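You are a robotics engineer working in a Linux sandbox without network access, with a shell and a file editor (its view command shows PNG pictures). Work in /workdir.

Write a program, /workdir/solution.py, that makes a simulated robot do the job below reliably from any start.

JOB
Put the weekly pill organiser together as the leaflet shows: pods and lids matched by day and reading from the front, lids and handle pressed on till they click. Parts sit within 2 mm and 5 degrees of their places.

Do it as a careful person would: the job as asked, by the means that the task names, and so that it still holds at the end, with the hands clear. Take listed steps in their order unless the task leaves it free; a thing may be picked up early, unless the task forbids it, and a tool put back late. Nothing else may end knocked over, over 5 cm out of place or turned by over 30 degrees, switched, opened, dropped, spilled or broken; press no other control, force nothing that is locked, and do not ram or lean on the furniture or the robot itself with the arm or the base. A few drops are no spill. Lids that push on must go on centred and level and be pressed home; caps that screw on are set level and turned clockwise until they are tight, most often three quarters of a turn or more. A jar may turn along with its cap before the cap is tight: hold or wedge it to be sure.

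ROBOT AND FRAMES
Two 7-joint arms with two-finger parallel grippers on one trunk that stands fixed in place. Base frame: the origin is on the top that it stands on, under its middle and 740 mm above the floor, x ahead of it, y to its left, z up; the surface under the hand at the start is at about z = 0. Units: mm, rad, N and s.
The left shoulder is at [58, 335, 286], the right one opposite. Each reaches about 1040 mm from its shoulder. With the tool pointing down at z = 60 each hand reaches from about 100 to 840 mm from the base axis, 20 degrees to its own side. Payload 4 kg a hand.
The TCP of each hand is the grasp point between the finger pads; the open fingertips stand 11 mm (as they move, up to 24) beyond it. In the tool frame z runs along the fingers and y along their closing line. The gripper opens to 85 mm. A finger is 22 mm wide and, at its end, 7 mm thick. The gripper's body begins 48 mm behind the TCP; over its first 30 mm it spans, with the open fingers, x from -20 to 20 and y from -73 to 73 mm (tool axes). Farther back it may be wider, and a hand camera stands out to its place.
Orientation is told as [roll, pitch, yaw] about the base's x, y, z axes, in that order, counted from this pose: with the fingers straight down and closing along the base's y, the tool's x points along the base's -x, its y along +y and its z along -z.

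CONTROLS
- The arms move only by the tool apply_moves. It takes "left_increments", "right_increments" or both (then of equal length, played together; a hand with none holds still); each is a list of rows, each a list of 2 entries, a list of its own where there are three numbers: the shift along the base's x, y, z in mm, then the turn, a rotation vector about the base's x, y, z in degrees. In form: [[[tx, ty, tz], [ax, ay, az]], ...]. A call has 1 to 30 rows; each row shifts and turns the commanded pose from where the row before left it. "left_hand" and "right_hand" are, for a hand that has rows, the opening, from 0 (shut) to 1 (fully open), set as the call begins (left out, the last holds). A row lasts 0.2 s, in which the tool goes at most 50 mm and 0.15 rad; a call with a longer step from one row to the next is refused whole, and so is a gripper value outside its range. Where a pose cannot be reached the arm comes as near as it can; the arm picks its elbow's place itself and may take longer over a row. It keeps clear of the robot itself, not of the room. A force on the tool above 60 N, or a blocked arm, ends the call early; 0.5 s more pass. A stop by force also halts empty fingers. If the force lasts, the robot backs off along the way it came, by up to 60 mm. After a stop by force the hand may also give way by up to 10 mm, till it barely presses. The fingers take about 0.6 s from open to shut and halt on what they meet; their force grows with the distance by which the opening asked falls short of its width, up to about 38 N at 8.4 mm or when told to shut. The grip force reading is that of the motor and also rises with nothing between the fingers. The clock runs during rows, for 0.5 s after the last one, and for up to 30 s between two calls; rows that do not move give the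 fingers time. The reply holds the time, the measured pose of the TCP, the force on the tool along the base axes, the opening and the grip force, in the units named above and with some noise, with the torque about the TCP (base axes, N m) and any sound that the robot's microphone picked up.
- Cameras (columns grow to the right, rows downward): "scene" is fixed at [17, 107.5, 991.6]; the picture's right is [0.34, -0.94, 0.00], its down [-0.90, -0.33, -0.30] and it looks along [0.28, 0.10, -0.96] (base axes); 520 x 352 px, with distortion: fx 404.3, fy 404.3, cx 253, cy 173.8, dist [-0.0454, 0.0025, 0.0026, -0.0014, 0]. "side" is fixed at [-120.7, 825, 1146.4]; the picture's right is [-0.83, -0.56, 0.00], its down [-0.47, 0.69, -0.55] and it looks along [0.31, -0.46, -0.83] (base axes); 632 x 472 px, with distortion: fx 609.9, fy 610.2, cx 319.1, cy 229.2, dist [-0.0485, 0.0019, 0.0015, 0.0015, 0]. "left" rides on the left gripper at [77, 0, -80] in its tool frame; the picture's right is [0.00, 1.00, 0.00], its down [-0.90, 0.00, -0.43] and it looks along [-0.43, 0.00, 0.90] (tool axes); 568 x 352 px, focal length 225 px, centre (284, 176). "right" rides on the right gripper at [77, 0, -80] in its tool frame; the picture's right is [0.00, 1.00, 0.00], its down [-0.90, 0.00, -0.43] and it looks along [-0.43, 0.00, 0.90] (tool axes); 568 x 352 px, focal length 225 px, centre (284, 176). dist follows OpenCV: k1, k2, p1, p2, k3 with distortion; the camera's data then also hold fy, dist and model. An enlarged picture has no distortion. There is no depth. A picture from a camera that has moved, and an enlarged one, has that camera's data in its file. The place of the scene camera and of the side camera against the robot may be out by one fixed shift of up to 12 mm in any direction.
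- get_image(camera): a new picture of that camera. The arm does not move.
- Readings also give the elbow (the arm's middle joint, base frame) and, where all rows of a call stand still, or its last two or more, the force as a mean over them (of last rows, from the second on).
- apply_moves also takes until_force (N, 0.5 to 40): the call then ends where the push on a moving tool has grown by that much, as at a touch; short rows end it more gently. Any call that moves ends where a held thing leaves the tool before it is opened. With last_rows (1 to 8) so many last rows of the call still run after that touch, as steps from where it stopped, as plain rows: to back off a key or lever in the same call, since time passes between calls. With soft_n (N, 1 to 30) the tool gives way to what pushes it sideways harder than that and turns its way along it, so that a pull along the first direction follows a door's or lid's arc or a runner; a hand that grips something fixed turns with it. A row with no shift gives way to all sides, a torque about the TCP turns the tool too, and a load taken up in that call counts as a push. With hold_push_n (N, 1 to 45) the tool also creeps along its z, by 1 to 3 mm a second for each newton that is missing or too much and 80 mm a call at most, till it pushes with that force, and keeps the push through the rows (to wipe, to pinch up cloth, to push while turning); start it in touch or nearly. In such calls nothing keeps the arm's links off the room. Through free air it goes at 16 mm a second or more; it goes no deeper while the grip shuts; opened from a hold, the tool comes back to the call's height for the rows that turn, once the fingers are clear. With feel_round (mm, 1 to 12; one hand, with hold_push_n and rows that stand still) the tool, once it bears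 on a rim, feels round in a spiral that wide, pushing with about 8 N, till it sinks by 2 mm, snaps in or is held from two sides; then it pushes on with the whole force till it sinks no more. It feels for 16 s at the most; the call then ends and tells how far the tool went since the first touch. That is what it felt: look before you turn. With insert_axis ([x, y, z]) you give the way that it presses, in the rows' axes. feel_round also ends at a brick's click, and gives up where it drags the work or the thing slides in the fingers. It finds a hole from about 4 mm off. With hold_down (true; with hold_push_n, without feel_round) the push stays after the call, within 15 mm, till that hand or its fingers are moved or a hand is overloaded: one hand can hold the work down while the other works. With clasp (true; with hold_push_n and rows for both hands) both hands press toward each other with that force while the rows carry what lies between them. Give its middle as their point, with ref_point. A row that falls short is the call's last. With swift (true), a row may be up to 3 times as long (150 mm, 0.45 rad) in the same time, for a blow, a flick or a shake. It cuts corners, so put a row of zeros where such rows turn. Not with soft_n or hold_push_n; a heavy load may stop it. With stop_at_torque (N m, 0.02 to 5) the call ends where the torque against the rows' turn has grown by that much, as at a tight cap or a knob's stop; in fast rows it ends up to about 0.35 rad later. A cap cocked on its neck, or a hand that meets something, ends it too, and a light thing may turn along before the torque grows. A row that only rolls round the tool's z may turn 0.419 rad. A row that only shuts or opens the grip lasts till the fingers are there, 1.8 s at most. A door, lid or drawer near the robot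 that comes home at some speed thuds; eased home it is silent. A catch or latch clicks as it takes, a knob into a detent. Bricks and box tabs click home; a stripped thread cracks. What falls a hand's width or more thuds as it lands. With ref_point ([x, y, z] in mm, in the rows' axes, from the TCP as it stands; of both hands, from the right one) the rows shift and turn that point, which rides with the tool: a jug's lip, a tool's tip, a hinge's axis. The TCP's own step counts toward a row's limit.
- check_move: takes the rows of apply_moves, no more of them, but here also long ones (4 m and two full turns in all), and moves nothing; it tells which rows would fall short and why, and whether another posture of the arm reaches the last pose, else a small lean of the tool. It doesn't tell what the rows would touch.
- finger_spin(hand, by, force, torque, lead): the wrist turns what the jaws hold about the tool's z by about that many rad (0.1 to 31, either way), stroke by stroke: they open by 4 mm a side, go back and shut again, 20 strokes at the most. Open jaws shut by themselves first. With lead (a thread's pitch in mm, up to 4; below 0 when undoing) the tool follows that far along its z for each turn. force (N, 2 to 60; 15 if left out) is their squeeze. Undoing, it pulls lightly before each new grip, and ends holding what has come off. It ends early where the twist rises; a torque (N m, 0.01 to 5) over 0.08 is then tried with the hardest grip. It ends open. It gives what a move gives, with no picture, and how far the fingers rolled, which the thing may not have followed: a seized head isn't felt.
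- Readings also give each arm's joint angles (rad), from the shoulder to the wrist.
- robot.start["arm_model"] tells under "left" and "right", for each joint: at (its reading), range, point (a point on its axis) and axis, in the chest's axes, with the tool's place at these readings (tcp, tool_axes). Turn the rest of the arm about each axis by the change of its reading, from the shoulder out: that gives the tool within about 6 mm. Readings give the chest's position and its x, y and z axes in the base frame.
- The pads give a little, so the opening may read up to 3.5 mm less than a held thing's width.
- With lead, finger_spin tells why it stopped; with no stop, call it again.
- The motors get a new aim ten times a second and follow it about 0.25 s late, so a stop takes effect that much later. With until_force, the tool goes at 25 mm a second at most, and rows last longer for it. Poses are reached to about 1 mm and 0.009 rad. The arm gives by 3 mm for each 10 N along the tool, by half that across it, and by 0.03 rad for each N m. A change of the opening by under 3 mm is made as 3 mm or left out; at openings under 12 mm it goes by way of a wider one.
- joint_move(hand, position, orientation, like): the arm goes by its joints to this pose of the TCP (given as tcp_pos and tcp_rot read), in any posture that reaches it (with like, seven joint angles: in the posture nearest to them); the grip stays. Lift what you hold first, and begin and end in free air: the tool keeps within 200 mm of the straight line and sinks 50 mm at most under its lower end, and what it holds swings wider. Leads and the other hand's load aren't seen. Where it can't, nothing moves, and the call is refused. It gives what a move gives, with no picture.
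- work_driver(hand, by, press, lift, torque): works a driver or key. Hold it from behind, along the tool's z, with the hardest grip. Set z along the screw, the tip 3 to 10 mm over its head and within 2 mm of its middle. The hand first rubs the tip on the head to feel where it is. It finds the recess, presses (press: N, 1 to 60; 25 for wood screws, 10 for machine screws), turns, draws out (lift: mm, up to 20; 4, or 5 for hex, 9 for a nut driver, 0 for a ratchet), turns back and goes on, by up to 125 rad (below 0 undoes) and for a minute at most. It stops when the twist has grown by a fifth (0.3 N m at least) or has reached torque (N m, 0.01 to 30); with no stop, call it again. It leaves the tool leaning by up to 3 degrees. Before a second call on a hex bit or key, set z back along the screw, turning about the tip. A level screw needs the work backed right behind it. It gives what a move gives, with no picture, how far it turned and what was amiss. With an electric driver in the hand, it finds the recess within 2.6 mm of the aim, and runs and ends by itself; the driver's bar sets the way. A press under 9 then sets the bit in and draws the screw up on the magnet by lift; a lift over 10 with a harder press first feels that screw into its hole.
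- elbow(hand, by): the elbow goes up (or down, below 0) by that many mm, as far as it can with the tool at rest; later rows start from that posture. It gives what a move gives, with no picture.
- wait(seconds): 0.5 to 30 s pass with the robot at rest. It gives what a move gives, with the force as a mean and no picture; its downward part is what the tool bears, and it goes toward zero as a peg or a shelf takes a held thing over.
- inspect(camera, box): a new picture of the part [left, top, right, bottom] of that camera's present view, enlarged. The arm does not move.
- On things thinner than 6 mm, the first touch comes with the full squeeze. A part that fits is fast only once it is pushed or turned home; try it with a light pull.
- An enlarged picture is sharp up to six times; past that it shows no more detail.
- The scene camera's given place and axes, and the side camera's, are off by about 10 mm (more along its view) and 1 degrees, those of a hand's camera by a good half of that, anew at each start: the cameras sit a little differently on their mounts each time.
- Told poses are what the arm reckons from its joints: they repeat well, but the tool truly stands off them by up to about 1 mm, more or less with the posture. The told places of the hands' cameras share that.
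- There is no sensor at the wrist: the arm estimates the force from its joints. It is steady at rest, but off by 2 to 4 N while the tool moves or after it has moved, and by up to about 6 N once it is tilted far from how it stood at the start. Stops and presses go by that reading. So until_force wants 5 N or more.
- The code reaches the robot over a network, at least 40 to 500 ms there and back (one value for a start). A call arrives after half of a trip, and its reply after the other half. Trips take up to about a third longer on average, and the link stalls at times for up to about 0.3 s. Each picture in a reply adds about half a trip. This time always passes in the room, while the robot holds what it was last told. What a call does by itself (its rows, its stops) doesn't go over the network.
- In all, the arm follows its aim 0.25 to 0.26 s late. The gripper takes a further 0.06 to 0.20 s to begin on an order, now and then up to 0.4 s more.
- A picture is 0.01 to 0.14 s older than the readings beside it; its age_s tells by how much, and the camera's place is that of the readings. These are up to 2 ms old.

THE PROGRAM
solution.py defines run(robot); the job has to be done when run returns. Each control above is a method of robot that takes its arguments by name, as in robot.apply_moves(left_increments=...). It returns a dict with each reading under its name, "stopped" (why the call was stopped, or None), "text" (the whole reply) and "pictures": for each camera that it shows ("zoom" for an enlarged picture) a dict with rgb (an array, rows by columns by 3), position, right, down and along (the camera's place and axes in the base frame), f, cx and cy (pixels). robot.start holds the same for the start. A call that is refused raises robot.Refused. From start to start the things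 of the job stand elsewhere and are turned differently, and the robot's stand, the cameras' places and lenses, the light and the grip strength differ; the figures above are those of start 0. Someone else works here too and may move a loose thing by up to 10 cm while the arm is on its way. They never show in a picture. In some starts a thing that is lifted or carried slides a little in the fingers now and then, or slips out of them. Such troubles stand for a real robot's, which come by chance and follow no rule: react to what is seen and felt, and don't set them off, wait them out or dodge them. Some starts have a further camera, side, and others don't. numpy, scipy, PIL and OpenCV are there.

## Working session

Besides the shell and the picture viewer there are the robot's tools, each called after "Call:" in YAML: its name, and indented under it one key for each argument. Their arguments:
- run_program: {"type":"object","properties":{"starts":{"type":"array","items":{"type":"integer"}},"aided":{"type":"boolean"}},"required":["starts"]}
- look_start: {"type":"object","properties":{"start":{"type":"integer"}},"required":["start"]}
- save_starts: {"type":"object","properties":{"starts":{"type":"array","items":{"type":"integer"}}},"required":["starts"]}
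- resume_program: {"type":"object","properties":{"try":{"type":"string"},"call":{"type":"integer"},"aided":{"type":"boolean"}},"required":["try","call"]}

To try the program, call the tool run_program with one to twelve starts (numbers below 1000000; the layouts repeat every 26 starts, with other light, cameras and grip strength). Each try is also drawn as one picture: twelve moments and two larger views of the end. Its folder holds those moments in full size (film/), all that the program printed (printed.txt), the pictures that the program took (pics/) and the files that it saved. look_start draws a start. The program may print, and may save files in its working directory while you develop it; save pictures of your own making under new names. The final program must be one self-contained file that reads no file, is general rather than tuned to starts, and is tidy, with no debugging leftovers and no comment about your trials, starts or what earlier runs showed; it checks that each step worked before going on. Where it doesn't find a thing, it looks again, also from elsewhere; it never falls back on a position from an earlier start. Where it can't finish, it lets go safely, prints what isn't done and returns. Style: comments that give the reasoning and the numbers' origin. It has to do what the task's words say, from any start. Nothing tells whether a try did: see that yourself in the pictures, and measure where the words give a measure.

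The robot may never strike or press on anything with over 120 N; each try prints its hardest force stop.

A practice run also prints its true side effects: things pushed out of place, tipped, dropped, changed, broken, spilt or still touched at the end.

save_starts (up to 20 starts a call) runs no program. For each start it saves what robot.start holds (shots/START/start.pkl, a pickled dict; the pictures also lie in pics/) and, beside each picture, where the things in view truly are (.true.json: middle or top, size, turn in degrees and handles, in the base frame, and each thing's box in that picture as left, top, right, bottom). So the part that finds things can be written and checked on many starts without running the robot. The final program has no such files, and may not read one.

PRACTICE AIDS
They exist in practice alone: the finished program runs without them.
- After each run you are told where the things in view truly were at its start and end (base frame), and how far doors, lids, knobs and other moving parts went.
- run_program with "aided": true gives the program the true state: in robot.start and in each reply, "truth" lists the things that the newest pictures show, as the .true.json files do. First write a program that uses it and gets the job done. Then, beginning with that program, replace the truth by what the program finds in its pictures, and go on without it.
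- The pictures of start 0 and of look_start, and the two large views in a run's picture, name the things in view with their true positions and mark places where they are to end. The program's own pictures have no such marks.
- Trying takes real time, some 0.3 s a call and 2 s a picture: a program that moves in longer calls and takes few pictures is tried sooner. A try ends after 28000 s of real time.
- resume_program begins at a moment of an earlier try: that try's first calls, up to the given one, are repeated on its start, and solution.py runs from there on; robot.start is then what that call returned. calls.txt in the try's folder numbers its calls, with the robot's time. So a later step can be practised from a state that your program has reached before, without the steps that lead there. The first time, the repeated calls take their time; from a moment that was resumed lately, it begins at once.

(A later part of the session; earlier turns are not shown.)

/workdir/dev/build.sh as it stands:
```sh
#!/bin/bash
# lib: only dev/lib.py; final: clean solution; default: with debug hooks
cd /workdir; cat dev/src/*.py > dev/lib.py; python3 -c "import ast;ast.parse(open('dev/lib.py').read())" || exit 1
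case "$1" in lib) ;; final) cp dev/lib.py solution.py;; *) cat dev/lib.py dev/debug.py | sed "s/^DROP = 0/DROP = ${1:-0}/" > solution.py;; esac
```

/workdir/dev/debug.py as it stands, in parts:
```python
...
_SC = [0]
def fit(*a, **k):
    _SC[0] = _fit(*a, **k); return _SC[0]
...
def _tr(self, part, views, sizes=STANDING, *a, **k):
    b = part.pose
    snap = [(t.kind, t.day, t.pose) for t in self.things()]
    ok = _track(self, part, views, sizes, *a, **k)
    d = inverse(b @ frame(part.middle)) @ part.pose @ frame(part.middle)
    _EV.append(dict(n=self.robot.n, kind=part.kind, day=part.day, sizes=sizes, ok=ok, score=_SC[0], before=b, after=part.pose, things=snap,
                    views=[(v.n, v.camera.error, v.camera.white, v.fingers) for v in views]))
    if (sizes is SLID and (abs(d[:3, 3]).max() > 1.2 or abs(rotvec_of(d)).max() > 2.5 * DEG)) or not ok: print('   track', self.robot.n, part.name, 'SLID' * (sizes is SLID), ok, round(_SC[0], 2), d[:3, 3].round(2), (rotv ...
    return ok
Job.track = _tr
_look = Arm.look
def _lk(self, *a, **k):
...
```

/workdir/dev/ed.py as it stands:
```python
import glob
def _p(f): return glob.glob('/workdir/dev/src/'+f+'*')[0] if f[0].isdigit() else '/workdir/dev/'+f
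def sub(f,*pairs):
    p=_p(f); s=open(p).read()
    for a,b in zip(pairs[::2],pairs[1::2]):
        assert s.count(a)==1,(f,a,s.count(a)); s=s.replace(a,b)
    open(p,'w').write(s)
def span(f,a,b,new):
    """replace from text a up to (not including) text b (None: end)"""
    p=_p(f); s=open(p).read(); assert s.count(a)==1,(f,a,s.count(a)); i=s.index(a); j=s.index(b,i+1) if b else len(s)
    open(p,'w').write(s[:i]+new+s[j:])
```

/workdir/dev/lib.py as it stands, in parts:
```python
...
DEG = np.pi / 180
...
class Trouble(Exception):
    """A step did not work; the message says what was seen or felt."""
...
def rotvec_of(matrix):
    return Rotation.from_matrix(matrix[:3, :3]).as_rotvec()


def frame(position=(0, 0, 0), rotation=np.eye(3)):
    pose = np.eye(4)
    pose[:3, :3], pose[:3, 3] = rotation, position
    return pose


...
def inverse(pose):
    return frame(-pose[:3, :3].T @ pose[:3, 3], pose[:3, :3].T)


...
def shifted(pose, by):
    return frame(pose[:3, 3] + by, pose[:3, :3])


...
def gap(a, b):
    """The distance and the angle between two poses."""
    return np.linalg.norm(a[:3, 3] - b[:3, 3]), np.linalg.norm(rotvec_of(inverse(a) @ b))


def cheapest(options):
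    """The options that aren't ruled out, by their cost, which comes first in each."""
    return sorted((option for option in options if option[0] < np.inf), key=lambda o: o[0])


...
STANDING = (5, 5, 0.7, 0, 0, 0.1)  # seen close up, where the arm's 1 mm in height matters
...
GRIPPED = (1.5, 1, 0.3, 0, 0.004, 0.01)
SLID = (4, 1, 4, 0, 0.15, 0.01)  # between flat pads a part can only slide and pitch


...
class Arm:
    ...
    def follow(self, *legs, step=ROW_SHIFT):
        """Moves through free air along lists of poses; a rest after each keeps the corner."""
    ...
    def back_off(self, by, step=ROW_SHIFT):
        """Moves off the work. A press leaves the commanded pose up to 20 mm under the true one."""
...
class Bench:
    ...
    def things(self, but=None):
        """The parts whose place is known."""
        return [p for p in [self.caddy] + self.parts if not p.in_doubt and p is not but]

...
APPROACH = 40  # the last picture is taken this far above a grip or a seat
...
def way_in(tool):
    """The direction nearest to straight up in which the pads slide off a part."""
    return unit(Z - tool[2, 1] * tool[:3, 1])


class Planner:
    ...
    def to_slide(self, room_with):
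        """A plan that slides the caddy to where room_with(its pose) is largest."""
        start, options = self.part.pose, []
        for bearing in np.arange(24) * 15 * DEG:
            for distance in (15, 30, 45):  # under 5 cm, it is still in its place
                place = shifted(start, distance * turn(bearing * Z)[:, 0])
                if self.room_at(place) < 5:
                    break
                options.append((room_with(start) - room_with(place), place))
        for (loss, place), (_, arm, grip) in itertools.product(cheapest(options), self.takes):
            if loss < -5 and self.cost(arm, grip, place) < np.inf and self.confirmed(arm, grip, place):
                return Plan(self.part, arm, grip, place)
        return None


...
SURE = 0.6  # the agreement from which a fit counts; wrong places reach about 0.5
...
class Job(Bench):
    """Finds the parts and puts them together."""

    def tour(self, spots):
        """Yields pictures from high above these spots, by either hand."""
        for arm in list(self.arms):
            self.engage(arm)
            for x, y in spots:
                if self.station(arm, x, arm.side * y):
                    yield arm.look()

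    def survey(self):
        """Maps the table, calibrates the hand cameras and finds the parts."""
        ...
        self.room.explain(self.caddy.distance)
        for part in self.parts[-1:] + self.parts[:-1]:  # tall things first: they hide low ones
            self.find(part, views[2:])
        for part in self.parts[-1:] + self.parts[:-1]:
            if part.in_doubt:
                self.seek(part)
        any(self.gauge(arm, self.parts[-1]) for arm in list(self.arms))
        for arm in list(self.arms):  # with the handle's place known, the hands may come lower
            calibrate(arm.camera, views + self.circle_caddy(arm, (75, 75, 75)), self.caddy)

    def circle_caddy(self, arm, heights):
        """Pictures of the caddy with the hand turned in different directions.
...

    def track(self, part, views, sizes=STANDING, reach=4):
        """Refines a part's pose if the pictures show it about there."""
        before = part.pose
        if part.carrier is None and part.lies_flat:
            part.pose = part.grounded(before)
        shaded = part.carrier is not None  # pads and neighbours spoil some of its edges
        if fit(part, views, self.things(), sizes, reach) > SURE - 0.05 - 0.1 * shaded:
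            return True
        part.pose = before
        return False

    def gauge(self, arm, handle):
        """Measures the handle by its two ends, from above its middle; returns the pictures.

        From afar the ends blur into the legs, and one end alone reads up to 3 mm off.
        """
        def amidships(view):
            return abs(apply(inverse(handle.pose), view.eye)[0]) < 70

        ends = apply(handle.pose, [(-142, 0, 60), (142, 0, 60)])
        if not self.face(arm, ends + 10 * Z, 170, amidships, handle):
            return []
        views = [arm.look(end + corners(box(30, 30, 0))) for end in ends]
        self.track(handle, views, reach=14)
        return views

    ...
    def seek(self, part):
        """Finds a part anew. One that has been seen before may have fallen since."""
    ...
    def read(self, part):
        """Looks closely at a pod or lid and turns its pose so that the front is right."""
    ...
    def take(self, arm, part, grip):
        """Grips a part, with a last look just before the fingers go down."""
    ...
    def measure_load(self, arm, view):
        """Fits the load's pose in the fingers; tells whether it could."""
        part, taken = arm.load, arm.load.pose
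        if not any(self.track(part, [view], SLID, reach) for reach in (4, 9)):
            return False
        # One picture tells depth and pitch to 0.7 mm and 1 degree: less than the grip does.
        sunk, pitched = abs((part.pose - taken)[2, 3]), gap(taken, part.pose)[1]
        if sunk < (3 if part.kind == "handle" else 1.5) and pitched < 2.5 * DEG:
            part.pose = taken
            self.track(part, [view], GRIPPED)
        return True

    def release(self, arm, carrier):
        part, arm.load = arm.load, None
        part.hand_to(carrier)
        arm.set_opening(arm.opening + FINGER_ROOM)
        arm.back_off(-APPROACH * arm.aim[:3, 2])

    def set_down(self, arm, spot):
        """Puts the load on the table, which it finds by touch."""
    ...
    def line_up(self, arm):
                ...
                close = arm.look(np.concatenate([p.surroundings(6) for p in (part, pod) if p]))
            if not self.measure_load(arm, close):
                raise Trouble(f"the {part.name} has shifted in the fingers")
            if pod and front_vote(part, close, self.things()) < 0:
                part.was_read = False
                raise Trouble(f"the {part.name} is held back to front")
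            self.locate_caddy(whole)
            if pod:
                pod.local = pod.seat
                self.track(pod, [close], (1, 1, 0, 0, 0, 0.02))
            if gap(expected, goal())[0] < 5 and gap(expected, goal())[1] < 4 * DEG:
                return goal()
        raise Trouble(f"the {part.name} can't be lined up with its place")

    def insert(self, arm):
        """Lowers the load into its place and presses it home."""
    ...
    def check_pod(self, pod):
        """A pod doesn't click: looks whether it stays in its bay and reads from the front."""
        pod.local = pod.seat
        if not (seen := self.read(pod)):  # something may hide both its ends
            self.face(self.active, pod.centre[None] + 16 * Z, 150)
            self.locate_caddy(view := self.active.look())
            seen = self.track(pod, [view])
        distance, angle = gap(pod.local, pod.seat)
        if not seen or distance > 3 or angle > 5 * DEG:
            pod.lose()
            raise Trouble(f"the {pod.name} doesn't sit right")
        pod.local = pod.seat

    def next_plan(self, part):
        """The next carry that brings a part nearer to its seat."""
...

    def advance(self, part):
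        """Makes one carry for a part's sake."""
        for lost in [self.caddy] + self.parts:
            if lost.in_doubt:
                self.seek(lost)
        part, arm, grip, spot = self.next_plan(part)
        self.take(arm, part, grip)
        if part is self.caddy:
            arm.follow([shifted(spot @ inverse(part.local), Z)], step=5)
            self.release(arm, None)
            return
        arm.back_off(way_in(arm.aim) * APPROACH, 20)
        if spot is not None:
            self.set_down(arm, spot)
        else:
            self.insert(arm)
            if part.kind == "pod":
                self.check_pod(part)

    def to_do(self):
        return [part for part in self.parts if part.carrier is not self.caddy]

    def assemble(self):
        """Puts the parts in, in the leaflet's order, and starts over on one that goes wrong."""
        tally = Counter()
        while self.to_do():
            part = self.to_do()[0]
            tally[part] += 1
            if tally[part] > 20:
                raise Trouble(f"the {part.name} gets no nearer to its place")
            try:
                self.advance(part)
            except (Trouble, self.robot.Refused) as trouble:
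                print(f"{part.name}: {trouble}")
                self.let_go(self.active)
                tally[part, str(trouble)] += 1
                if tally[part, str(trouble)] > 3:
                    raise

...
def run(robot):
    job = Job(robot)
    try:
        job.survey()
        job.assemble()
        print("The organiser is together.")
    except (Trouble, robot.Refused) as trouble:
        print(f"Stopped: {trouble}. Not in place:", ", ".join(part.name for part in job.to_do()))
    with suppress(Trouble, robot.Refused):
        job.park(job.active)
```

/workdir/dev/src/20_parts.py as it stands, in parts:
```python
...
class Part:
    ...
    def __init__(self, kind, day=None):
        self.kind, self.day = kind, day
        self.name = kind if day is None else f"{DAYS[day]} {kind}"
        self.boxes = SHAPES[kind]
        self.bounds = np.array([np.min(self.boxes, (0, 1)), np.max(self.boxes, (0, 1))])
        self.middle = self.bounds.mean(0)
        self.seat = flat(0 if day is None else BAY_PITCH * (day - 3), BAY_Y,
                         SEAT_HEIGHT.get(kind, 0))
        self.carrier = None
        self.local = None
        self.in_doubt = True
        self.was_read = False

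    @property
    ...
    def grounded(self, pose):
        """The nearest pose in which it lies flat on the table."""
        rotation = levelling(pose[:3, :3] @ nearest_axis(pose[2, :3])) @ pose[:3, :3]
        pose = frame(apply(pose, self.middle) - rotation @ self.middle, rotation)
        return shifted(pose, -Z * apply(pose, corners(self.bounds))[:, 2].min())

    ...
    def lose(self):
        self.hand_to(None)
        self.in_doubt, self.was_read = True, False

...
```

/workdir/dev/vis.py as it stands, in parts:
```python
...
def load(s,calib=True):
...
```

```bash
cd /workdir/dev; cat > /tmp/e.py <<'E'
from ed import *
sub('30','''SLID = (4, 1, 4, 0, 0.15, 0.01)  # between flat pads a part can only slide and pitch
''','''SLID = (1.5, 1, 4, 0, 0.02, 0.01)
TWISTED = (4, 1, 4, 0, 0.15, 0.01)  # between flat pads a part can only slide and pitch
''')
span('70','    def track(','    def gauge(','''    def track(self, part, views, sizes=STANDING, reach=4):
        """Refines a part's pose if the pictures show it about there; gives the agreement, or 0."""
        before = part.pose
        if part.carrier is None and part.lies_flat:
            part.pose = part.grounded(before)
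        shaded = part.carrier is not None  # pads and neighbours spoil some of its edges
        agreement = fit(part, views, self.things(), sizes, reach)
        if agreement > SURE - 0.05 - 0.1 * shaded:
            return agreement
        part.pose = before
        return 0

''')
span('70','        part, taken = arm.load, arm.load.pose','    def release(','''        part, taken, fits = arm.load, arm.load.pose, []
        # It stays put or slides down under its weight; anything else has to fit clearly better.
        for sag, sizes in ((0, SLID), (4, SLID), (8, SLID), (2, TWISTED)):
            part.pose = shifted(taken, -sag * Z)
            if agreement := self.track(part, [view], sizes):
                fits.append((0.06 * len(fits) - agreement, part.pose))
        part.pose = cheapest(fits)[0][1] if fits else taken
        # One picture tells depth and pitch to 0.7 mm and 1 degree: less well than the grip does.
        sunk, pitched = abs((part.pose - taken)[2, 3]), gap(taken, part.pose)[1]
        if sunk < (4 if part.kind == "handle" else 2) and pitched < 2.5 * DEG:
            part.pose = taken
            self.track(part, [view], GRIPPED)
        return bool(fits)

''')
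sub('debug.py','''    if (sizes is SLID and (abs(d[:3, 3]).max() > 1.2 or abs(rotvec_of(d)).max() > 2.5 * DEG)) or not ok: print('   track', self.robot.n, part.name, 'SLID' * (sizes is SLID), ok, round(_SC[0], 2), d[:3, 3].round(2), (rotvec_of(d) / DEG).round(2))
    return ok
Job.track = _tr
''','''    if not ok and sizes not in (SLID, TWISTED): print('   track', self.robot.n, part.name, False, round(_SC[0], 2))
    return ok
Job.track = _tr
_ml = Job.measure_load
def _mld(self, arm, view):
    part = arm.load; b = part.pose; ok = _ml(self, arm, view)
    d = inverse(b @ frame(part.middle)) @ part.pose @ frame(part.middle)
    if not ok or abs(d[:3, 3]).max() > 1.2 or abs(rotvec_of(d)).max() > 2.5 * DEG: print('   track', self.robot.n, part.name, 'SLID', ok, 0, d[:3, 3].round(2), (rotvec_of(d) / DEG).round(2))
    return ok
Job.measure_load = _mld
''')
E
PYTHONPATH=. python3 /tmp/e.py; ./build.sh; grep -v '^$' ../runs/016_start*/printed.txt | grep -B2 "touch ... pod \(9\|1[01]\)" | cut -c17-140 | head -70
```

```text
t35/printed.txt:SAT pod right 50.0 12 False 381.6
t35/printed.txt:   track 246 SAT pod SLID True 0.67 [-2.25  0.5   0.09] [ 0.    0.28 -0.18]
t35/printed.txt:   touch SAT pod 10.59 0 [0.17 0.64]

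t37/printed.txt:   track 114 MON pod SLID True 0.82 [-0.26 -1.84 -0.18] [ 0.1  -0.   -0.51]
t37/printed.txt:MON pod right 50.0 0 False 199.0
t37/printed.txt:   touch MON pod 9.54 0 [0.39 0.  ]

t37/printed.txt:   touch SAT pod 0.25 0 [-0.23  0.32]
t37/printed.txt:SUN pod right 50.0 0 False 447.9
t37/printed.txt:   touch SUN pod 9.47 0 [0.03 0.31]

t38/printed.txt:   touch THU pod 0.4 0 [-0.14  0.04]
t38/printed.txt:FRI pod left 50.0 0 False 391.5
t38/printed.txt:   touch FRI pod 10.93 0 [ 0.72 -0.69]

t40/printed.txt:   touch MON pod 0.05 0 [0.03 0.67]
t40/printed.txt:TUE pod left 50.0 12 False 209.6
t40/printed.txt:   touch TUE pod 10.77 0 [0.04 0.86]

t41/printed.txt:TUE pod right 50.0 45 False 439.6
t41/printed.txt:   track 276 TUE pod SLID True 0.83 [-1.64  0.9   0.54] [-0.    0.95 -0.18]
t41/printed.txt:   touch TUE pod 10.62 0 [ 0.63 -0.29]

t41/printed.txt:caddy left 72.0 6 [ 219.39964393 -299.2083196 ] 498.5
t41/printed.txt:WED pod left 50.0 0 False 524.4
t41/printed.txt:   touch WED pod 10.22 0 [ 0.11 -0.35]

t41/printed.txt:   touch FRI pod 1.0 0 [ 0.11 -0.12]
t41/printed.txt:SAT pod left 50.0 0 False 645.7
t41/printed.txt:   touch SAT pod 11.35 0 [ 0.59 -0.51]

t42/printed.txt:   touch MON pod -0.41 0 [0.64 0.13]
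t42/printed.txt:TUE pod left 50.0 0 False 211.6
t42/printed.txt:   touch TUE pod 10.66 0 [0.77 0.14]

t42/printed.txt:   touch THU pod 0.04 0 [-0.01 -0.03]
t42/printed.txt:FRI pod left 50.0 0 False 315.8
t42/printed.txt:   touch FRI pod 10.64 0 [ 0.79 -0.5 ]

t42/printed.txt:SAT pod left 50.0 0 False 353.0
t42/printed.txt:   track 251 SAT pod SLID True 0.72 [0.22 0.2  1.25] [ 0.   -1.74  0.24]
t42/printed.txt:   touch SAT pod 10.17 0 [0.91 0.5 ]

t43/printed.txt:MON pod right 32.0 12 [225. 120.] 166.6
t43/printed.txt:MON pod right 50.0 0 False 192.7
t43/printed.txt:   touch MON pod 9.85 0 [-0.27  0.18]

t43/printed.txt:SUN pod right 50.0 0 False 417.1
t43/printed.txt:   track 290 SUN pod SLID True 0.63 [-0.88  1.37  0.21] [0.   0.48 0.27]
t43/printed.txt:   touch SUN pod 10.48 0 [1.12 0.25]

t48/printed.txt:survey 86 177.3 missing []
t48/printed.txt:MON pod right 50.0 12 False 190.3
t48/printed.txt:   touch MON pod 10.3 0 [-0.06  0.1 ]
```

```bash
cd /workdir/dev; cat > /tmp/e.py <<'E'
from ed import *
sub('70',
'''        pod.local = pod.seat
        if not (seen := self.read(pod)):''','''        pod.local = pod.seat
        if not (seen := self.read(pod)):''',
'''            raise Trouble(f"the {pod.name} doesn't sit right")
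        pod.local = pod.seat
''','''            raise Trouble(f"the {pod.name} doesn't sit right")
        pod.local = pod.seat
''')
span('70','    def advance(','    def assemble(','''    def advance(self, part):
        """Takes the next step for a part's sake: a search, a carry or a check."""
        if not self.surveyed:
            self.survey()
        for lost in [self.caddy] + self.parts:
            if lost.in_doubt:
                self.seek(lost)
        if part.carrier is not self.caddy:
            self.carry(*self.next_plan(part))
        if part.carrier is self.caddy:
            if part.kind == "pod":
                self.check_pod(part)
            part.done = True

    def carry(self, part, arm, grip, spot):
        """Brings a part to a spot on the table or to its seat. The caddy is slid, not lifted."""
        self.take(arm, part, grip)
        if part is self.caddy:
            arm.follow([shifted(spot @ inverse(part.local), Z)], step=5)
            self.release(arm, None)
            return
        arm.back_off(way_in(arm.aim) * APPROACH, 20)
        if spot is None:
            self.insert(arm)
        else:
            self.set_down(arm, spot)

    def to_do(self):
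        return [part for part in self.parts if not part.done]

''')
sub('70','''        job.survey()
''','',
'''    """Finds the parts and puts them together."""
''','''    """Finds the parts and puts them together."""

    surveyed = False
''',
'''self.circle_caddy(arm, (75, 75, 75)), self.caddy)
''','''self.circle_caddy(arm, (75, 75, 75)), self.caddy)
        self.surveyed = True
''')
sub('20','''        self.in_doubt = True
        self.was_read = False
''','''        self.in_doubt = True  # it has to be looked for
        self.was_read = False  # its print has told which end is the front
        self.done = False  # it is known to sit in its place
''','''        self.in_doubt, self.was_read = True, False''','''        self.in_doubt, self.was_read, self.done = True, False, False''')
sub('65','for distance in (15, 30, 45):','for distance in (14, 28, 42):')
E
PYTHONPATH=. python3 /tmp/e.py; ./build.sh 0.25; awk 'length>100{print FILENAME":"FNR": "$0}' src/*.py | cut -c5-
```

```text
30_vision.py:170:         exact = offsets + step * 0.5 * (after - before) / np.maximum(2 * strength - before - after, 1e-6)
30_vision.py:207:         return ((self.view.project(apply(self.part.pose, self.points)) - pixels) * self.normals).sum(1)
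30_vision.py:235:         starts = np.linalg.solve(normal, ((support * offsets).sum(-1) @ slopes.T)[..., None])[..., 0]
30_vision.py:353:         if j - i < 2 or abs(np.linalg.norm(b - a) / (BAY_PITCH * (j - i)) - 1) > (0.25 if cargo else 0.1):
30_vision.py:553:         alike = [LABELS[part.day]] if thing.kind == "caddy" else thing.boxes * (thing.day == part.day)
30_vision.py:601:             tries[i] = cheapest([tries[i], rated(position + step[:3], turn(step[3:] / 20) @ rotation)])[0]
50_arm.py:224:         reply = self.robot.inspect(camera=self.name, box=np.r_[low, low + size].astype(int).tolist())
60_bench.py:109:                                       for spot, way in zip(spots, inward) if np.hypot(*way[:2]) > 230))
65_plan.py:108:         return self.bench.free_around(points, self.part)[self.part.distance(points) > 1].min(initial=99)
65_plan.py:205:             if loss < -5 and self.cost(arm, grip, place) < np.inf and self.confirmed(arm, grip, place):
70_job.py:244:         arm.follow([shifted(goal, way * (APPROACH if part.up[2] < 1 else BITE[part.kind] + 8))], step=12)
```

```bash
cd /workdir/dev; cat build.sh; wc -l src/*.py; awk 'length>100 {print FILENAME": "FNR}' src/*.py; cat src/10_base.py src/20_parts.py
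```

```text
#!/bin/bash
# lib: only dev/lib.py; final: clean solution; default: with debug hooks
cd /workdir; cat dev/src/*.py > dev/lib.py; python3 -c "import ast;ast.parse(open('dev/lib.py').read())" || exit 1
case "$1" in lib) ;; final) cp dev/lib.py solution.py;; *) cat dev/lib.py dev/debug.py | sed "s/^DROP = 0/DROP = ${1:-0}/" > solution.py;; esac
  143 src/10_base.py
  171 src/20_parts.py
  613 src/30_vision.py
   77 src/40_room.py
  227 src/50_arm.py
  146 src/60_bench.py
  209 src/65_plan.py
  455 src/70_job.py
 2041 total
src/30_vision.py: 170
src/30_vision.py: 207
src/30_vision.py: 235
src/30_vision.py: 353
src/30_vision.py: 553
src/30_vision.py: 601
src/50_arm.py: 224
src/60_bench.py: 109
src/65_plan.py: 108
src/65_plan.py: 205
src/70_job.py: 244
"""Puts the weekly pill organiser together: pods, then lids, then the handle.

The hand cameras survey the table and are calibrated on the caddy. Each part is
found by its colour and shape, its front is read from its print, and its pose is
fitted to its edges. Just before it goes in, the part and its place are measured
in one picture, so that what is left of the camera's and the arm's errors
cancels. Depth and a last picture tell that a pod is home; lids and handle click.

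Units are mm, rad and N. A pose is a 4 x 4 matrix in the base frame.
"""
import itertools
import re
from collections import Counter, namedtuple
from contextlib import suppress
from functools import cached_property, lru_cache

import cv2
import numpy as np
from scipy import ndimage
from scipy.spatial.transform import Rotation

DEG = np.pi / 180
X, Y, Z = np.eye(3)


class Trouble(Exception):
    """A step did not work; the message says what was seen or felt."""


class FellShort(Trouble):
    """An arm ended its move early so as to keep clear of the robot itself."""


# ------------------------------------------------------------------ geometry

def unit(v):
    return v / np.maximum(np.linalg.norm(v, axis=-1, keepdims=True), 1e-9)


def wrap(angle):
    return (angle + np.pi) % (2 * np.pi) - np.pi


def turn(rotvec):
    return cv2.Rodrigues(np.array(rotvec, float))[0]


def rotvec_of(matrix):
    return Rotation.from_matrix(matrix[:3, :3]).as_rotvec()


def frame(position=(0, 0, 0), rotation=np.eye(3)):
    pose = np.eye(4)
    pose[:3, :3], pose[:3, 3] = rotation, position
    return pose


def flat(x, y, z=0.0, yaw=0.0):
    return frame((x, y, z), turn(yaw * Z))


HALF_TURN = flat(0, 0, 0, np.pi)


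def inverse(pose):
    return frame(-pose[:3, :3].T @ pose[:3, 3], pose[:3, :3].T)


def apply(pose, points):
    return np.asarray(points) @ pose[:3, :3].T + pose[:3, 3]


def shifted(pose, by):
    return frame(pose[:3, 3] + by, pose[:3, :3])


def yaw_of(pose):
    return np.arctan2(pose[1, 0], pose[0, 0])


def nearest_axis(v):
    return np.sign(v) * (np.arange(3) == np.abs(v).argmax())


def levelling(up):
    """The least rotation that takes a direction straight up."""
    axis = np.cross(up, Z)
    return turn(unit(axis if axis.any() else Y) * np.arctan2(np.linalg.norm(axis), up[2]))


def gap(a, b):
    """The distance and the angle between two poses."""
    return np.linalg.norm(a[:3, 3] - b[:3, 3]), np.linalg.norm(rotvec_of(inverse(a) @ b))


def cheapest(options):
    """The options that aren't ruled out, by their cost, which comes first in each."""
    return sorted((option for option in options if option[0] < np.inf), key=lambda o: o[0])


def grid(*axes):
    """All combinations of the axes' values, with the coordinates last."""
    return np.stack(np.meshgrid(*axes, indexing="ij"), -1).astype(float)


def box(x, y, z):
    """A box as its low and high corner; a single number is a half width."""
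    return np.array([(-s, s) if np.isscalar(s) else sorted(s) for s in (x, y, z)], float).T


def corners(block):
    return grid(*block.T).reshape(-1, 3)


def box_distance(block, points):
    """Distance of points from a box, negative inside it."""
    out = np.maximum(block[0] - points, points - block[1])
    return np.linalg.norm(np.maximum(out, 0), axis=-1) + np.minimum(out.max(-1), 0)


def skin(blocks, spacing):
    """Points all over the faces of boxes."""
    points = []
    for block in blocks:
        counts = np.ceil(np.ptp(block, axis=0) / spacing).astype(int) + 1
        cloud = grid(*map(np.linspace, block[0], block[1], counts)).reshape(-1, 3)
        points.append(cloud[box_distance(block, cloud) > -0.01])
    return np.concatenate(points)


def first_hit(pose, blocks, eye, points, grow=0.0):
    """Where the rays from the eye meet the boxes: 1 at the point, inf if never."""
    back = inverse(pose)
    start = apply(back, eye)
    rays = apply(back, points) - start
    rays[rays == 0] = 1e-9
    nearest = np.full(len(rays), np.inf)
    for low, high in blocks:
        a, b = (low - grow - start) / rays, (high + grow - start) / rays
        enter, leave = np.minimum(a, b).max(1), np.maximum(a, b).min(1)
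        nearest = np.where((enter < leave) & (leave > 0), np.minimum(nearest, enter), nearest)
    return nearest

# -------------------------------------------------------------------- shapes

DAYS = ("MON", "TUE", "WED", "THU", "FRI", "SAT", "SUN")
# The leaflet's day colours, red to pink: hue, and the least saturation left under glare.
HUES = np.array([0, 25, 53, 125, 215, 264, 339]) * DEG
HUE_SPREAD = np.array([11, 13, 15, 22, 20, 24, 11]) * DEG
PALEST = np.array([0.14, 0.18, 0.13, 0.12, 0.12, 0.08, 0.055])
HANDLE_GREY = -0.019 - 0.017j  # a little bluer than the caddy's white

# The parts as boxes, from the middle of the underside. Their front faces -y.
SHAPES = {
    "caddy": [box(148, 36, (0, 17))],
    "pod": [box(16, 25, (0, 28))],
    "lid": [box(16, 25, (5, 13)), box(13, 22, (0, 5))],
    "handle": [box(142, 10, (56, 64)), box((134, 142), 10, (0, 56)),
               box((-142, -134), 10, (0, 56))],
}
EDGE_RADIUS = {"caddy": 1, "pod": 1, "lid": 1, "handle": 3}
BAY_PITCH, BAY_Y = 36, 6
SEAT_HEIGHT = {"pod": 5, "lid": 28, "handle": 5}  # of the underside, in the caddy
LABELS = [box(15.9, (-33.2, -21.55), (17, 17)) + X * BAY_PITCH * (day - 3) for day in range(7)]
POD_MOUTH = box(13.7, 22.7, (27.5, 27.5))

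# The robot's own fixed parts: the arms' columns; the camera stand's foot, post, plate and pole.
TRUNK = [box((14, 106), (284, 376), (0, 340)), box((14, 106), (-376, -284), (0, 340)),
         box(47, 47, (0, 35)), box(25, 25, (35, 85)), box(80, 25, (85, 115)),
         box((-110, 20), 25, (115, 400))]


def tip_reach(opening):
    """How far the fingertips stand beyond the TCP: they swing forward as they shut."""
    return np.interp(opening, [20, 50, 62, 85], [24, 21, 19, 13.5])


def finger_boxes(opening):
    """The two pads, pad holders and links, and the linkage behind them, in the tool's frame."""
    half, tip = opening / 2, tip_reach(opening)
    return [box(width, (side * half, side * (half + thick)), (tip - back, tip - front))
            for width, thick, back, front in ((11, 7.5, 7, 0), (11, 14, 36, 7), (18, 27, 70, 36))
            for side in (1, -1)] + [box(20, 64 + opening / 9, (-100, -48))]


WRIST = box(46, 46, (-300, -72))  # round, and the gripper's body with it
HAND_CAMERA = box((55, 102), 24, (-120, -72))


@lru_cache
def edges_of(kind):
    """Points along a shape's edges, each with the normals of the two faces that meet there."""
    rows = []
    for block in SHAPES[kind]:
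        middle, half = block.mean(0), np.ptp(block, axis=0) / 2
        for along, a, b in ((X, Y, Z), (Y, X, Z), (Z, X, Y)):
            reach = half @ along - 2.5
            steps = np.linspace(-reach, reach, min(int(reach / (3 if along[2] else 1.3)), 48))
            rows += [(middle + half * (first + second) + s * along, first, second)
                     for first in (a, -a) for second in (b, -b) for s in steps]
    return np.array(rows).transpose(1, 0, 2)


@lru_cache
def marks_of(kind):
    """Points round the darker patches on a shape's top, with the direction into the patch."""
    rows = []
    for patch in {"caddy": LABELS, "pod": [POD_MOUTH]}.get(kind, []):
        middle, half = patch.mean(0), np.ptp(patch, axis=0) / 2
        for along, out in ((X, Y), (X, -Y), (Y, X), (Y, -X)):
            rows += [(middle + half * (out + s * along), -out) for s in np.linspace(-0.7, 0.7, 7)]
    return np.reshape(rows, (-1, 2, 3)).transpose(1, 0, 2)


class Part:
    """A part of the organiser. Its pose rides with its carrier: a hand, the caddy or none."""

    def __init__(self, kind, day=None):
        self.kind, self.day = kind, day
        self.name = kind if day is None else f"{DAYS[day]} {kind}"
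        self.boxes = SHAPES[kind]
        self.bounds = np.array([np.min(self.boxes, (0, 1)), np.max(self.boxes, (0, 1))])
        self.middle = self.bounds.mean(0)
        self.seat = flat(0 if day is None else BAY_PITCH * (day - 3), BAY_Y,
                         SEAT_HEIGHT.get(kind, 0))
        self.carrier = None
        self.local = None
        self.in_doubt = True  # it has to be looked for
        self.was_read = False  # its print has told which end is the front
        self.done = False  # it is known to sit in its place

    @property
    def pose(self):
        return self.carrier.pose @ self.local if self.carrier else self.local

    @pose.setter
    def pose(self, pose):
        self.local = inverse(self.carrier.pose) @ pose if self.carrier else pose

    @property
    def centre(self):
        return apply(self.pose, self.middle)

    @property
    def up(self):
        """Its own axis that points most nearly up."""
        return nearest_axis(self.pose[2, :3])

    @property
    def lies_flat(self):
        distance, angle = gap(self.pose, self.grounded(self.pose))
        return distance < 3 and angle < 1 * DEG

    @property
    def stands(self):
        return self.lies_flat and self.up[2] == 1

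    def grounded(self, pose):
        """The nearest pose in which it lies flat on the table."""
        rotation = levelling(pose[:3, :3] @ nearest_axis(pose[2, :3])) @ pose[:3, :3]
        pose = frame(apply(pose, self.middle) - rotation @ self.middle, rotation)
        return shifted(pose, -Z * apply(pose, corners(self.bounds))[:, 2].min())

    def surroundings(self, margin):
        """The corners of a box that holds it with a margin."""
        return apply(self.pose, corners(self.bounds + [[-margin], [margin]]))

    def lose(self):
        self.hand_to(None)
        self.in_doubt, self.was_read, self.done = True, False, False

    def hand_to(self, carrier):
        pose = self.pose
        self.carrier = carrier
        self.pose = pose

    def distance(self, points):
        local = apply(inverse(self.pose), points)
        return np.min([box_distance(block, local) for block in self.boxes], 0)

    def outline(self, eye):
        """The sharp edges seen from the eye, in the part's frame.

        Gives points, tangents, outward normals and whether the edge is a ridge: a step
        from the lit top to a darker face of the part itself.
        """
        pose = self.pose
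        eye, up = apply(inverse(pose), eye), pose[2, :3]
        points, first, second = edges_of(self.kind)
        rays, corner, tangents = eye - points, first + second, np.cross(first, second)
        faces = ((rays * first).sum(1) > 0).astype(int) + ((rays * second).sum(1) > 0)
        ridge = (faces == 2) & (corner @ up > 0.7) & (self.kind != "lid")
        outward = unit(np.cross(tangents, rays))
        side = corner - (corner @ up)[:, None] * up
        outward = np.where(ridge[:, None], unit(side + 0.3 * up),
                           outward * np.sign((outward * corner).sum(1))[:, None])
        points = points + EDGE_RADIUS[self.kind] * (outward - corner)
        outward[ridge] = side[ridge]
        # A wall fades into its own shadow where it stands on something.
        heights = apply(pose, points)[:, 2]
        shown = ((faces == 1) | ridge) & (heights > 3)
        if self.kind == "handle":  # its sides are too dark to have a colour
            shown &= corner @ up > 0.7
        if self.kind == "lid" and up[2] > 0.7:  # its plug is lost in its shadow
            shown &= points[:, 2] > 4
        shown &= first_hit(np.eye(4), self.boxes, eye, points + 0.6 * corner) > 1
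        rows = [points[shown], tangents[shown], outward[shown], ridge[shown]]
        if up[2] > 0.7:
            points, inward = marks_of(self.kind)
            marks = points, np.cross(inward, Z), inward, np.ones(len(points), bool)
            rows = [np.concatenate(pair) for pair in zip(rows, marks)]
        return rows
```

```bash
cd /workdir/dev; sed -n 1,340p src/30_vision.py
```

```text
# ------------------------------------------------------------------ pictures

def chroma_of(rgb):
    """Colour without brightness, as a complex number: angle is hue, size is saturation."""
    r, g, b = np.moveaxis(rgb, -1, 0)
    return (r - (g + b) / 2 + 0.866j * (g - b)) / (r + g + b + 12)  # 12 quiets the dark's grain


def dayness(chroma, day):
    """How clearly a colour is the day's: above 1 it is, below 0 its hue is another."""
    turned = chroma * np.exp(-1j * HUES[day])
    return np.minimum(turned.real / PALEST[day],
                      2 - np.abs(np.angle(turned)) / HUE_SPREAD[day])


def likeness(part, chroma):
    """How much a colour is the part's, from 0 to 1."""
    if part.kind == "handle":
        return np.clip(1.25 - np.abs(chroma - HANDLE_GREY) / 0.04, 0, 1)
    return np.clip(dayness(chroma, part.day) - 0.2, 0, 1)


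def sample(image, pixels, smooth=True):
    """The image's values at (column, row) positions."""
    rows, columns = pixels[..., 1], pixels[..., 0]
    if image.ndim == 3:
        return np.stack([sample(image[..., c], pixels) for c in range(3)], -1)
    if smooth:
        return ndimage.map_coordinates(image, [rows, columns], order=1, mode="nearest")
    return image[np.clip(rows + 0.5, 0, image.shape[0] - 1).astype(int),
                 np.clip(columns + 0.5, 0, image.shape[1] - 1).astype(int)]


class Camera:
    """What is learnt about one camera."""

    def __init__(self):
        self.error = np.eye(4)  # its true pose in its told frame
        self.white = 0j  # its colour cast
        self.table = None  # the colour in which it shows the table


class View:
    """A picture, with the hand that carries the camera if there is one."""

    def __init__(self, picture, camera, arm=None):
        self.picture, self.camera = picture, camera
        axes = np.c_[picture["right"], picture["down"], picture["along"]]
        self.told = frame(picture["position"], Rotation.from_matrix(axes).as_matrix())
        self.focal = picture["f"]
        self.centre = np.array([picture["cx"], picture["cy"]]) - 0.5  # as a pixel's index
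        self.size = np.array(picture["rgb"].shape[1::-1])
        self.fingers = None
        if arm:
            self.place_fingers(arm.pose, arm.opening)

    @property
    def pose(self):
        return self.told @ self.camera.error

    @property
    def eye(self):
        return self.pose[:3, 3]

    @cached_property
    def rgb(self):
        return np.asarray(self.picture["rgb"], np.float32)

    @cached_property
    def tinted(self):
        return chroma_of(cv2.GaussianBlur(self.rgb, (0, 0), 0.7)).astype(np.complex64)

    @property
    def chroma(self):
        return self.tinted - self.camera.white

    def place_fingers(self, tool, opening):
        self.fingers = tool, finger_boxes(opening + 5)  # so that they don't hide what they hold

    def moved(self, tool, opening):
        """This camera's view, without a picture, with the hand at another pose."""
        view = View(self.picture, self.camera)
        view.told = tool @ inverse(self.fingers[0]) @ self.told
        view.place_fingers(tool, opening)
        return view

    def project(self, points):
        local = apply(inverse(self.pose), points)
        return self.centre + self.focal * local[..., :2] / np.maximum(local[..., 2:], 1e-3)

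    def scale_at(self, point):
        """Pixels to the mm."""
        return self.focal / apply(inverse(self.pose), point)[2]

    def on_plane(self, pixels, height):
        """Where the pixels' rays meet a level plane."""
        slopes = (np.asarray(pixels) - self.centre) / self.focal
        rays = slopes @ self.pose[:3, :2].T + self.pose[:3, 2]
        return self.eye + rays * (height - self.eye[2]) / np.minimum(rays[..., 2:], -1e-3)

    def frames(self, pixels, border=3):
        return ((pixels >= border) & (pixels <= self.size - 1 - border)).all(-1)

    def sees(self, points, things=()):
        """Which points are in the picture and not behind the robot or the things."""
        seen = self.frames(self.project(points))
        blinds = [(np.eye(4), TRUNK)] + [(t.pose, t.boxes) for t in things]
        for pose, blocks in blinds + ([self.fingers] if self.fingers else []):
            seen &= first_hit(pose, blocks, self.eye, points, 1.0) > 1
        return seen

    def blobs(self, day, gain=1):
        """The pixels of each patch of a day's colour; gain admits paler ones."""
        mask = (dayness(gain * self.chroma, day) > 1).astype(np.uint8)
        count, labels, stats, _ = cv2.connectedComponentsWithStats(mask)
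        return [np.argwhere(labels[y:y + h, x:x + w] == i)[:, ::-1] + (x, y)
                for i, (x, y, w, h, area) in enumerate(stats) if i and area >= 12]

    def table_mask(self):
        """The pixels that show bare table."""
        rgb = cv2.GaussianBlur(self.rgb, (0, 0), 1.3)
        chroma = chroma_of(rgb)
        if self.camera.table is None:  # the commonest colour just ahead of the robot
            floor = grid(np.arange(0, 450, 12), np.arange(-600, 600, 24), [0]).reshape(-1, 3)
            colours = sample(chroma, self.project(floor[self.sees(floor)]), False)
            if len(colours) < 100:
                return np.zeros(chroma.shape, bool)
            alike = np.abs(colours[:, None] - colours) < 0.012
            self.camera.table = colours[alike[alike.sum(1).argmax()]].mean()
        # Shade and glare change its saturation more than its hue.
        off = (chroma - self.camera.table) * np.exp(-1j * np.angle(self.camera.table))
        mask = (np.hypot((off.real - 0.006) / 0.03, off.imag / 0.019) < 1) & (rgb.max(-1) > 30)
        labels, _ = ndimage.label(cv2.medianBlur(mask.astype(np.uint8), 5))
        return (np.bincount(labels.ravel()) > 1500)[labels] & (labels > 0)


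# ------------------------------------------------------------- fitting edges

class Edges:
    """Where a picture shows a part's outline, searched within `reach` mm of the model's."""

    def __init__(self, part, view, things, reach):
        self.part, self.view = part, view
        pose = part.pose
        points, tangents, outward, ridge = part.outline(view.eye)
        others = [t for t in things if t is not part]
        seen = view.sees(apply(pose, points), others)
        for twin in others:  # no edge shows against the same colour
            if part.day is not None and twin.day == part.day:
                seen &= ridge | np.isinf(first_hit(twin.pose, twin.boxes, view.eye,
                                                   apply(pose, points + 1.5 * outward)))
        self.points, self.ridge = points[seen], ridge[seen]
        pixels, ahead, beyond = (view.project(apply(pose, (points + step)[seen]))
                                 for step in (0, tangents, outward))
        along = unit(ahead - pixels)
        across = along[:, ::-1] * (1, -1)
        scale = ((beyond - pixels) * across).sum(1)
        self.normals, self.scale = across * np.sign(scale)[:, None], np.abs(scale)
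        # An enlarged picture keeps some of the lens's blur, so its profiles are spread wider.
        step = 0.5 * max(1.0, view.focal / 450) ** 0.5
        limit = np.maximum(reach * self.scale, 2.0)
        count = int(limit.max(initial=0) / step) + 6
        offsets = np.arange(-count, count + 1) * step
        lines = pixels[:, None] + offsets[:, None] * self.normals[:, None]
        spread = (along * np.clip(0.7 * self.scale, 1, 4)[:, None])[:, None]
        rgb = np.mean([sample(view.rgb, lines + k * spread) for k in (-1, 0, 1)], 0)
        strength, self.trust = self.profile(rgb)
        before, after = np.roll(strength, 1, 1), np.roll(strength, -1, 1)
        peaks = (strength > np.maximum(before, after)) & (np.abs(offsets) <= limit[:, None])
        exact = offsets + step * 0.5 * (after - before) / np.maximum(2 * strength - before - after, 1e-6)
        best = np.argsort(-strength * peaks, 1)[:, :4]
        self.offsets, strength, self.trust = (np.take_along_axis(values * peaks, best, 1)
                                              for values in (exact, strength, self.trust))
        self.weights = (strength > 1) * self.trust * np.minimum(0.4 + strength / 10, 1)
        # Half a pixel of noise; a rounded edge shifts with the light by 0.2 to 0.3 mm.
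        self.scatter = np.hypot(0.5, np.where(self.ridge, 0.3, 0.2) * self.scale)
        self.origins = pixels
        self.choose(np.zeros(len(pixels), int))

    def profile(self, rgb):
        """The edge strength along the profiles (above 1 counts), and how far to trust it."""
        def fall(values, width=1.2):
            return -ndimage.gaussian_filter1d(values, width, axis=1, order=1, mode="nearest")

        if self.part.kind == "caddy":  # white is the only colour with no weak channel
            white = rgb.min(-1)
            return fall(white) / (0.02 * white.max(1, keepdims=True) + 0.5), np.ones(white.shape)
        own = likeness(self.part, chroma_of(ndimage.gaussian_filter1d(rgb, 1.2, axis=1))
                       - self.view.camera.white)
        # Colour tells which edge it is; the sharper step in brightness tells where. Glossy
        # walls mirror other colours, so a step alone counts too, by half.
        leaving = np.clip(fall(own, 3) * 12 - 0.4, 0, 1)
        border = np.linalg.norm(fall(rgb), axis=-1) * (0.4 + leaving)
        ridge = fall(rgb.max(-1)) * np.roll(own, 3, axis=1)
        inner = self.ridge[:, None]
        return np.where(inner, ridge, border), np.where(inner, 1, np.minimum(0.5 + leaving, 1))

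    def choose(self, which):
        """Settles on one of each point's candidate edges."""
        index = np.arange(len(which)), which
        self.pixels = self.origins + self.offsets[index][:, None] * self.normals
        self.found = self.weights[index] > 0
        self.credit = self.trust[index][self.found]

    def shift_from(self, pixels):
        """How far the model's points now lie outward of these pixels."""
        return ((self.view.project(apply(self.part.pose, self.points)) - pixels) * self.normals).sum(1)

    def misses(self):
        return (self.shift_from(self.pixels) / self.scatter)[self.found]


def settle(edges, unknown, reach):
    """Chooses the candidate edges that one pose explains best, trying from many poses."""
    setter, sizes = unknown
    steps = np.diag(sizes)[np.flatnonzero(sizes)]
    slopes = []
    for step in steps / 100:
        setter(frame(step[:3], turn(step[3:])))
        slopes.append(100 * np.concatenate([e.shift_from(e.origins) / e.scatter for e in edges]))
    setter(np.eye(4))
    slopes = np.array(slopes)
    offsets = np.concatenate([e.offsets / e.scatter[:, None] for e in edges])
    weights = np.concatenate([e.weights * min(1, 30 / (len(e.points) + 1)) for e in edges])
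    per_mm = np.concatenate([e.scale / e.scatter for e in edges])
    # The starts are spread so that they move the outline by up to the reach.
    starts = np.random.default_rng(0).normal(size=(int(20 * reach), len(steps)))
    moved = np.abs(starts @ slopes / per_mm).max(1, initial=1e-6)
    starts *= (np.linspace(0, reach, len(starts)) / moved)[:, None]
    for slack in (4, 3, 2, 1.5, 1, 1):
        shifts = (starts @ slopes)[..., None]
        support = weights / (1 + ((offsets - shifts) / slack) ** 2 / 2) ** 2
        scores = support.max(-1).sum(1) - 0.2 * (starts ** 2).sum(1)
        normal = (slopes * support.sum(-1)[:, None]) @ slopes.T + np.eye(len(steps))
        starts = np.linalg.solve(normal, ((support * offsets).sum(-1) @ slopes.T)[..., None])[..., 0]
    choices = support[scores.argmax()].argmax(-1)
    for e, which in zip(edges, np.split(choices, np.cumsum([len(e.points) for e in edges]))):
        e.choose(which)


def solve(edges, unknowns, slack=1.0):
    """Robust Gauss-Newton. An unknown is (setter, expected size of its six corrections)."""
    sizes = np.concatenate([size for _, size in unknowns]).astype(float)
    free = np.flatnonzero(sizes)
    # Neighbouring points share their errors: a picture counts as about 30 measurements.
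    worth = np.concatenate([np.full(e.found.sum(), min(1, 30 / (e.found.sum() + 1)))
                            for e in edges])

    def misses(values):
        full = np.zeros(len(sizes))
        full[free] = values * sizes[free]
        for (setter, _), step in zip(unknowns, full.reshape(-1, 6)):
            setter(frame(step[:3], turn(step[3:])))
        return np.concatenate([e.misses() for e in edges])

    values, basis = np.zeros(len(free)), np.eye(len(free))
    now = np.concatenate([e.misses() for e in edges])
    for _ in range(2):
        start = misses(values)
        slopes = np.array([misses(values + 1e-3 * b) - start for b in basis]).T / 1e-3
        for _ in range(5):
            weighted = slopes.T * worth / (1 + (now / slack) ** 2)
            step = -np.linalg.solve(weighted @ slopes + basis, weighted @ start + values)
            now = start + slopes @ step
        values = values + step
    misses(values)


# Expected corrections of a pose: x, y, z, roll, pitch, yaw.
LYING = (10, 10, 0, 0, 0, 0.2)  # flat on the table, seen from afar
STANDING = (5, 5, 0.7, 0, 0, 0.1)  # seen close up, where the arm's 1 mm in height matters
TUMBLED = (4, 4, 4, 0.1, 0.1, 0.1)
GRIPPED = (1.5, 1, 0.3, 0, 0.004, 0.01)
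SLID = (1.5, 1, 4, 0, 0.02, 0.01)
TWISTED = (4, 1, 4, 0, 0.15, 0.01)  # between flat pads a part can only slide and pitch


def movable(part, sizes=LYING):
    """The part's pose as an unknown: corrections about its centre, in level axes."""
    across = (part.carrier or part).pose[:3, 1]  # in a hand, the closing line
    pivot = flat(*part.centre, np.arctan2(-across[0], across[1]))
    rest = inverse(pivot) @ part.pose
    return lambda change: setattr(part, "pose", pivot @ change @ rest), sizes


def colour_matches(part, views, things):
    """Whether the part's colours show where its pose puts them."""
    spots = [(part, part, skin([part.boxes[0] + [[2], [-2]]], 12))]  # whose colour, on what, where
    if part.kind == "caddy":  # its edges alone would also fit a whole bay off
        spots = [(Part("lid", day), part, label.mean(0) + corners(box(14.5, 3, 0)))
                 for day, label in enumerate(LABELS)]
        spots += [(t, t, corners(box(15, 24, 0)) + t.bounds[1] * Z)
                  for t in things if t.carrier is part and t.day is not None]
    hits = []
    for view in views:
        chroma = view.chroma
        for owner, bearer, points in spots:
            points = apply(bearer.pose, points)
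            points = points[view.sees(points, [t for t in things if t is not bearer])]
            hits += list(likeness(owner, sample(chroma, view.project(points), False)) > 0.15)
    return sum(hits) > 0.4 * len(hits)


def fit(part, views, things, sizes=LYING, reach=4):
    """Fits the part's pose to its edges. Returns the share of its outline that agrees."""
    unknown = movable(part, sizes)
    for within in (reach, 1):
        edges = [Edges(part, view, things, within) for view in views]
        settle(edges, movable(part, sizes), within)
        solve(edges, [unknown])
    hits = sum(e.credit[np.abs(e.misses()) < 2.5].sum() for e in edges)
    # The 8 keeps a few points from passing for a part.
    return hits / (sum(len(e.points) for e in edges) + 8) * colour_matches(part, views, things)


def fit_fallen(part, views, things, reach):
    """As fit, for a part that may lie flat on the table or rest on something else.

    A pose that none of the known things would hold up counts for less.
    """
    fit(part, views, things, TUMBLED, reach)
    on_table = part.grounded(part.pose)
    lift = (apply(part.pose, corners(part.bounds)) - apply(on_table, corners(part.bounds)))[:, 2]
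    if lift.max() > 7 or lift.mean() > 3.5:  # the lowest thing to rest on is a bay's floor, at 5 mm
        agreement = fit(part, views, things, TUMBLED, 3)
        hull = apply(part.pose, skin(part.boxes, 4))
        return agreement - 0.15 * all(thing.distance(hull).min() > 4 for thing in things)
    part.pose = on_table
    return fit(part, views, things, STANDING, 2)


# ------------------------------------------------------------------- finding

def guess_caddy(view, cargo=()):
    """The caddy's likeliest pose by the colours of its labels and its cargo, or None."""
    spots = []
    for day in range(7):
        for blob in view.blobs(day) + view.blobs(day, 2.5):  # from afar they blur into the white
            patch = view.on_plane(blob, 17)
            # A label is 32 x 12 mm, and makes one patch with its pod.
```

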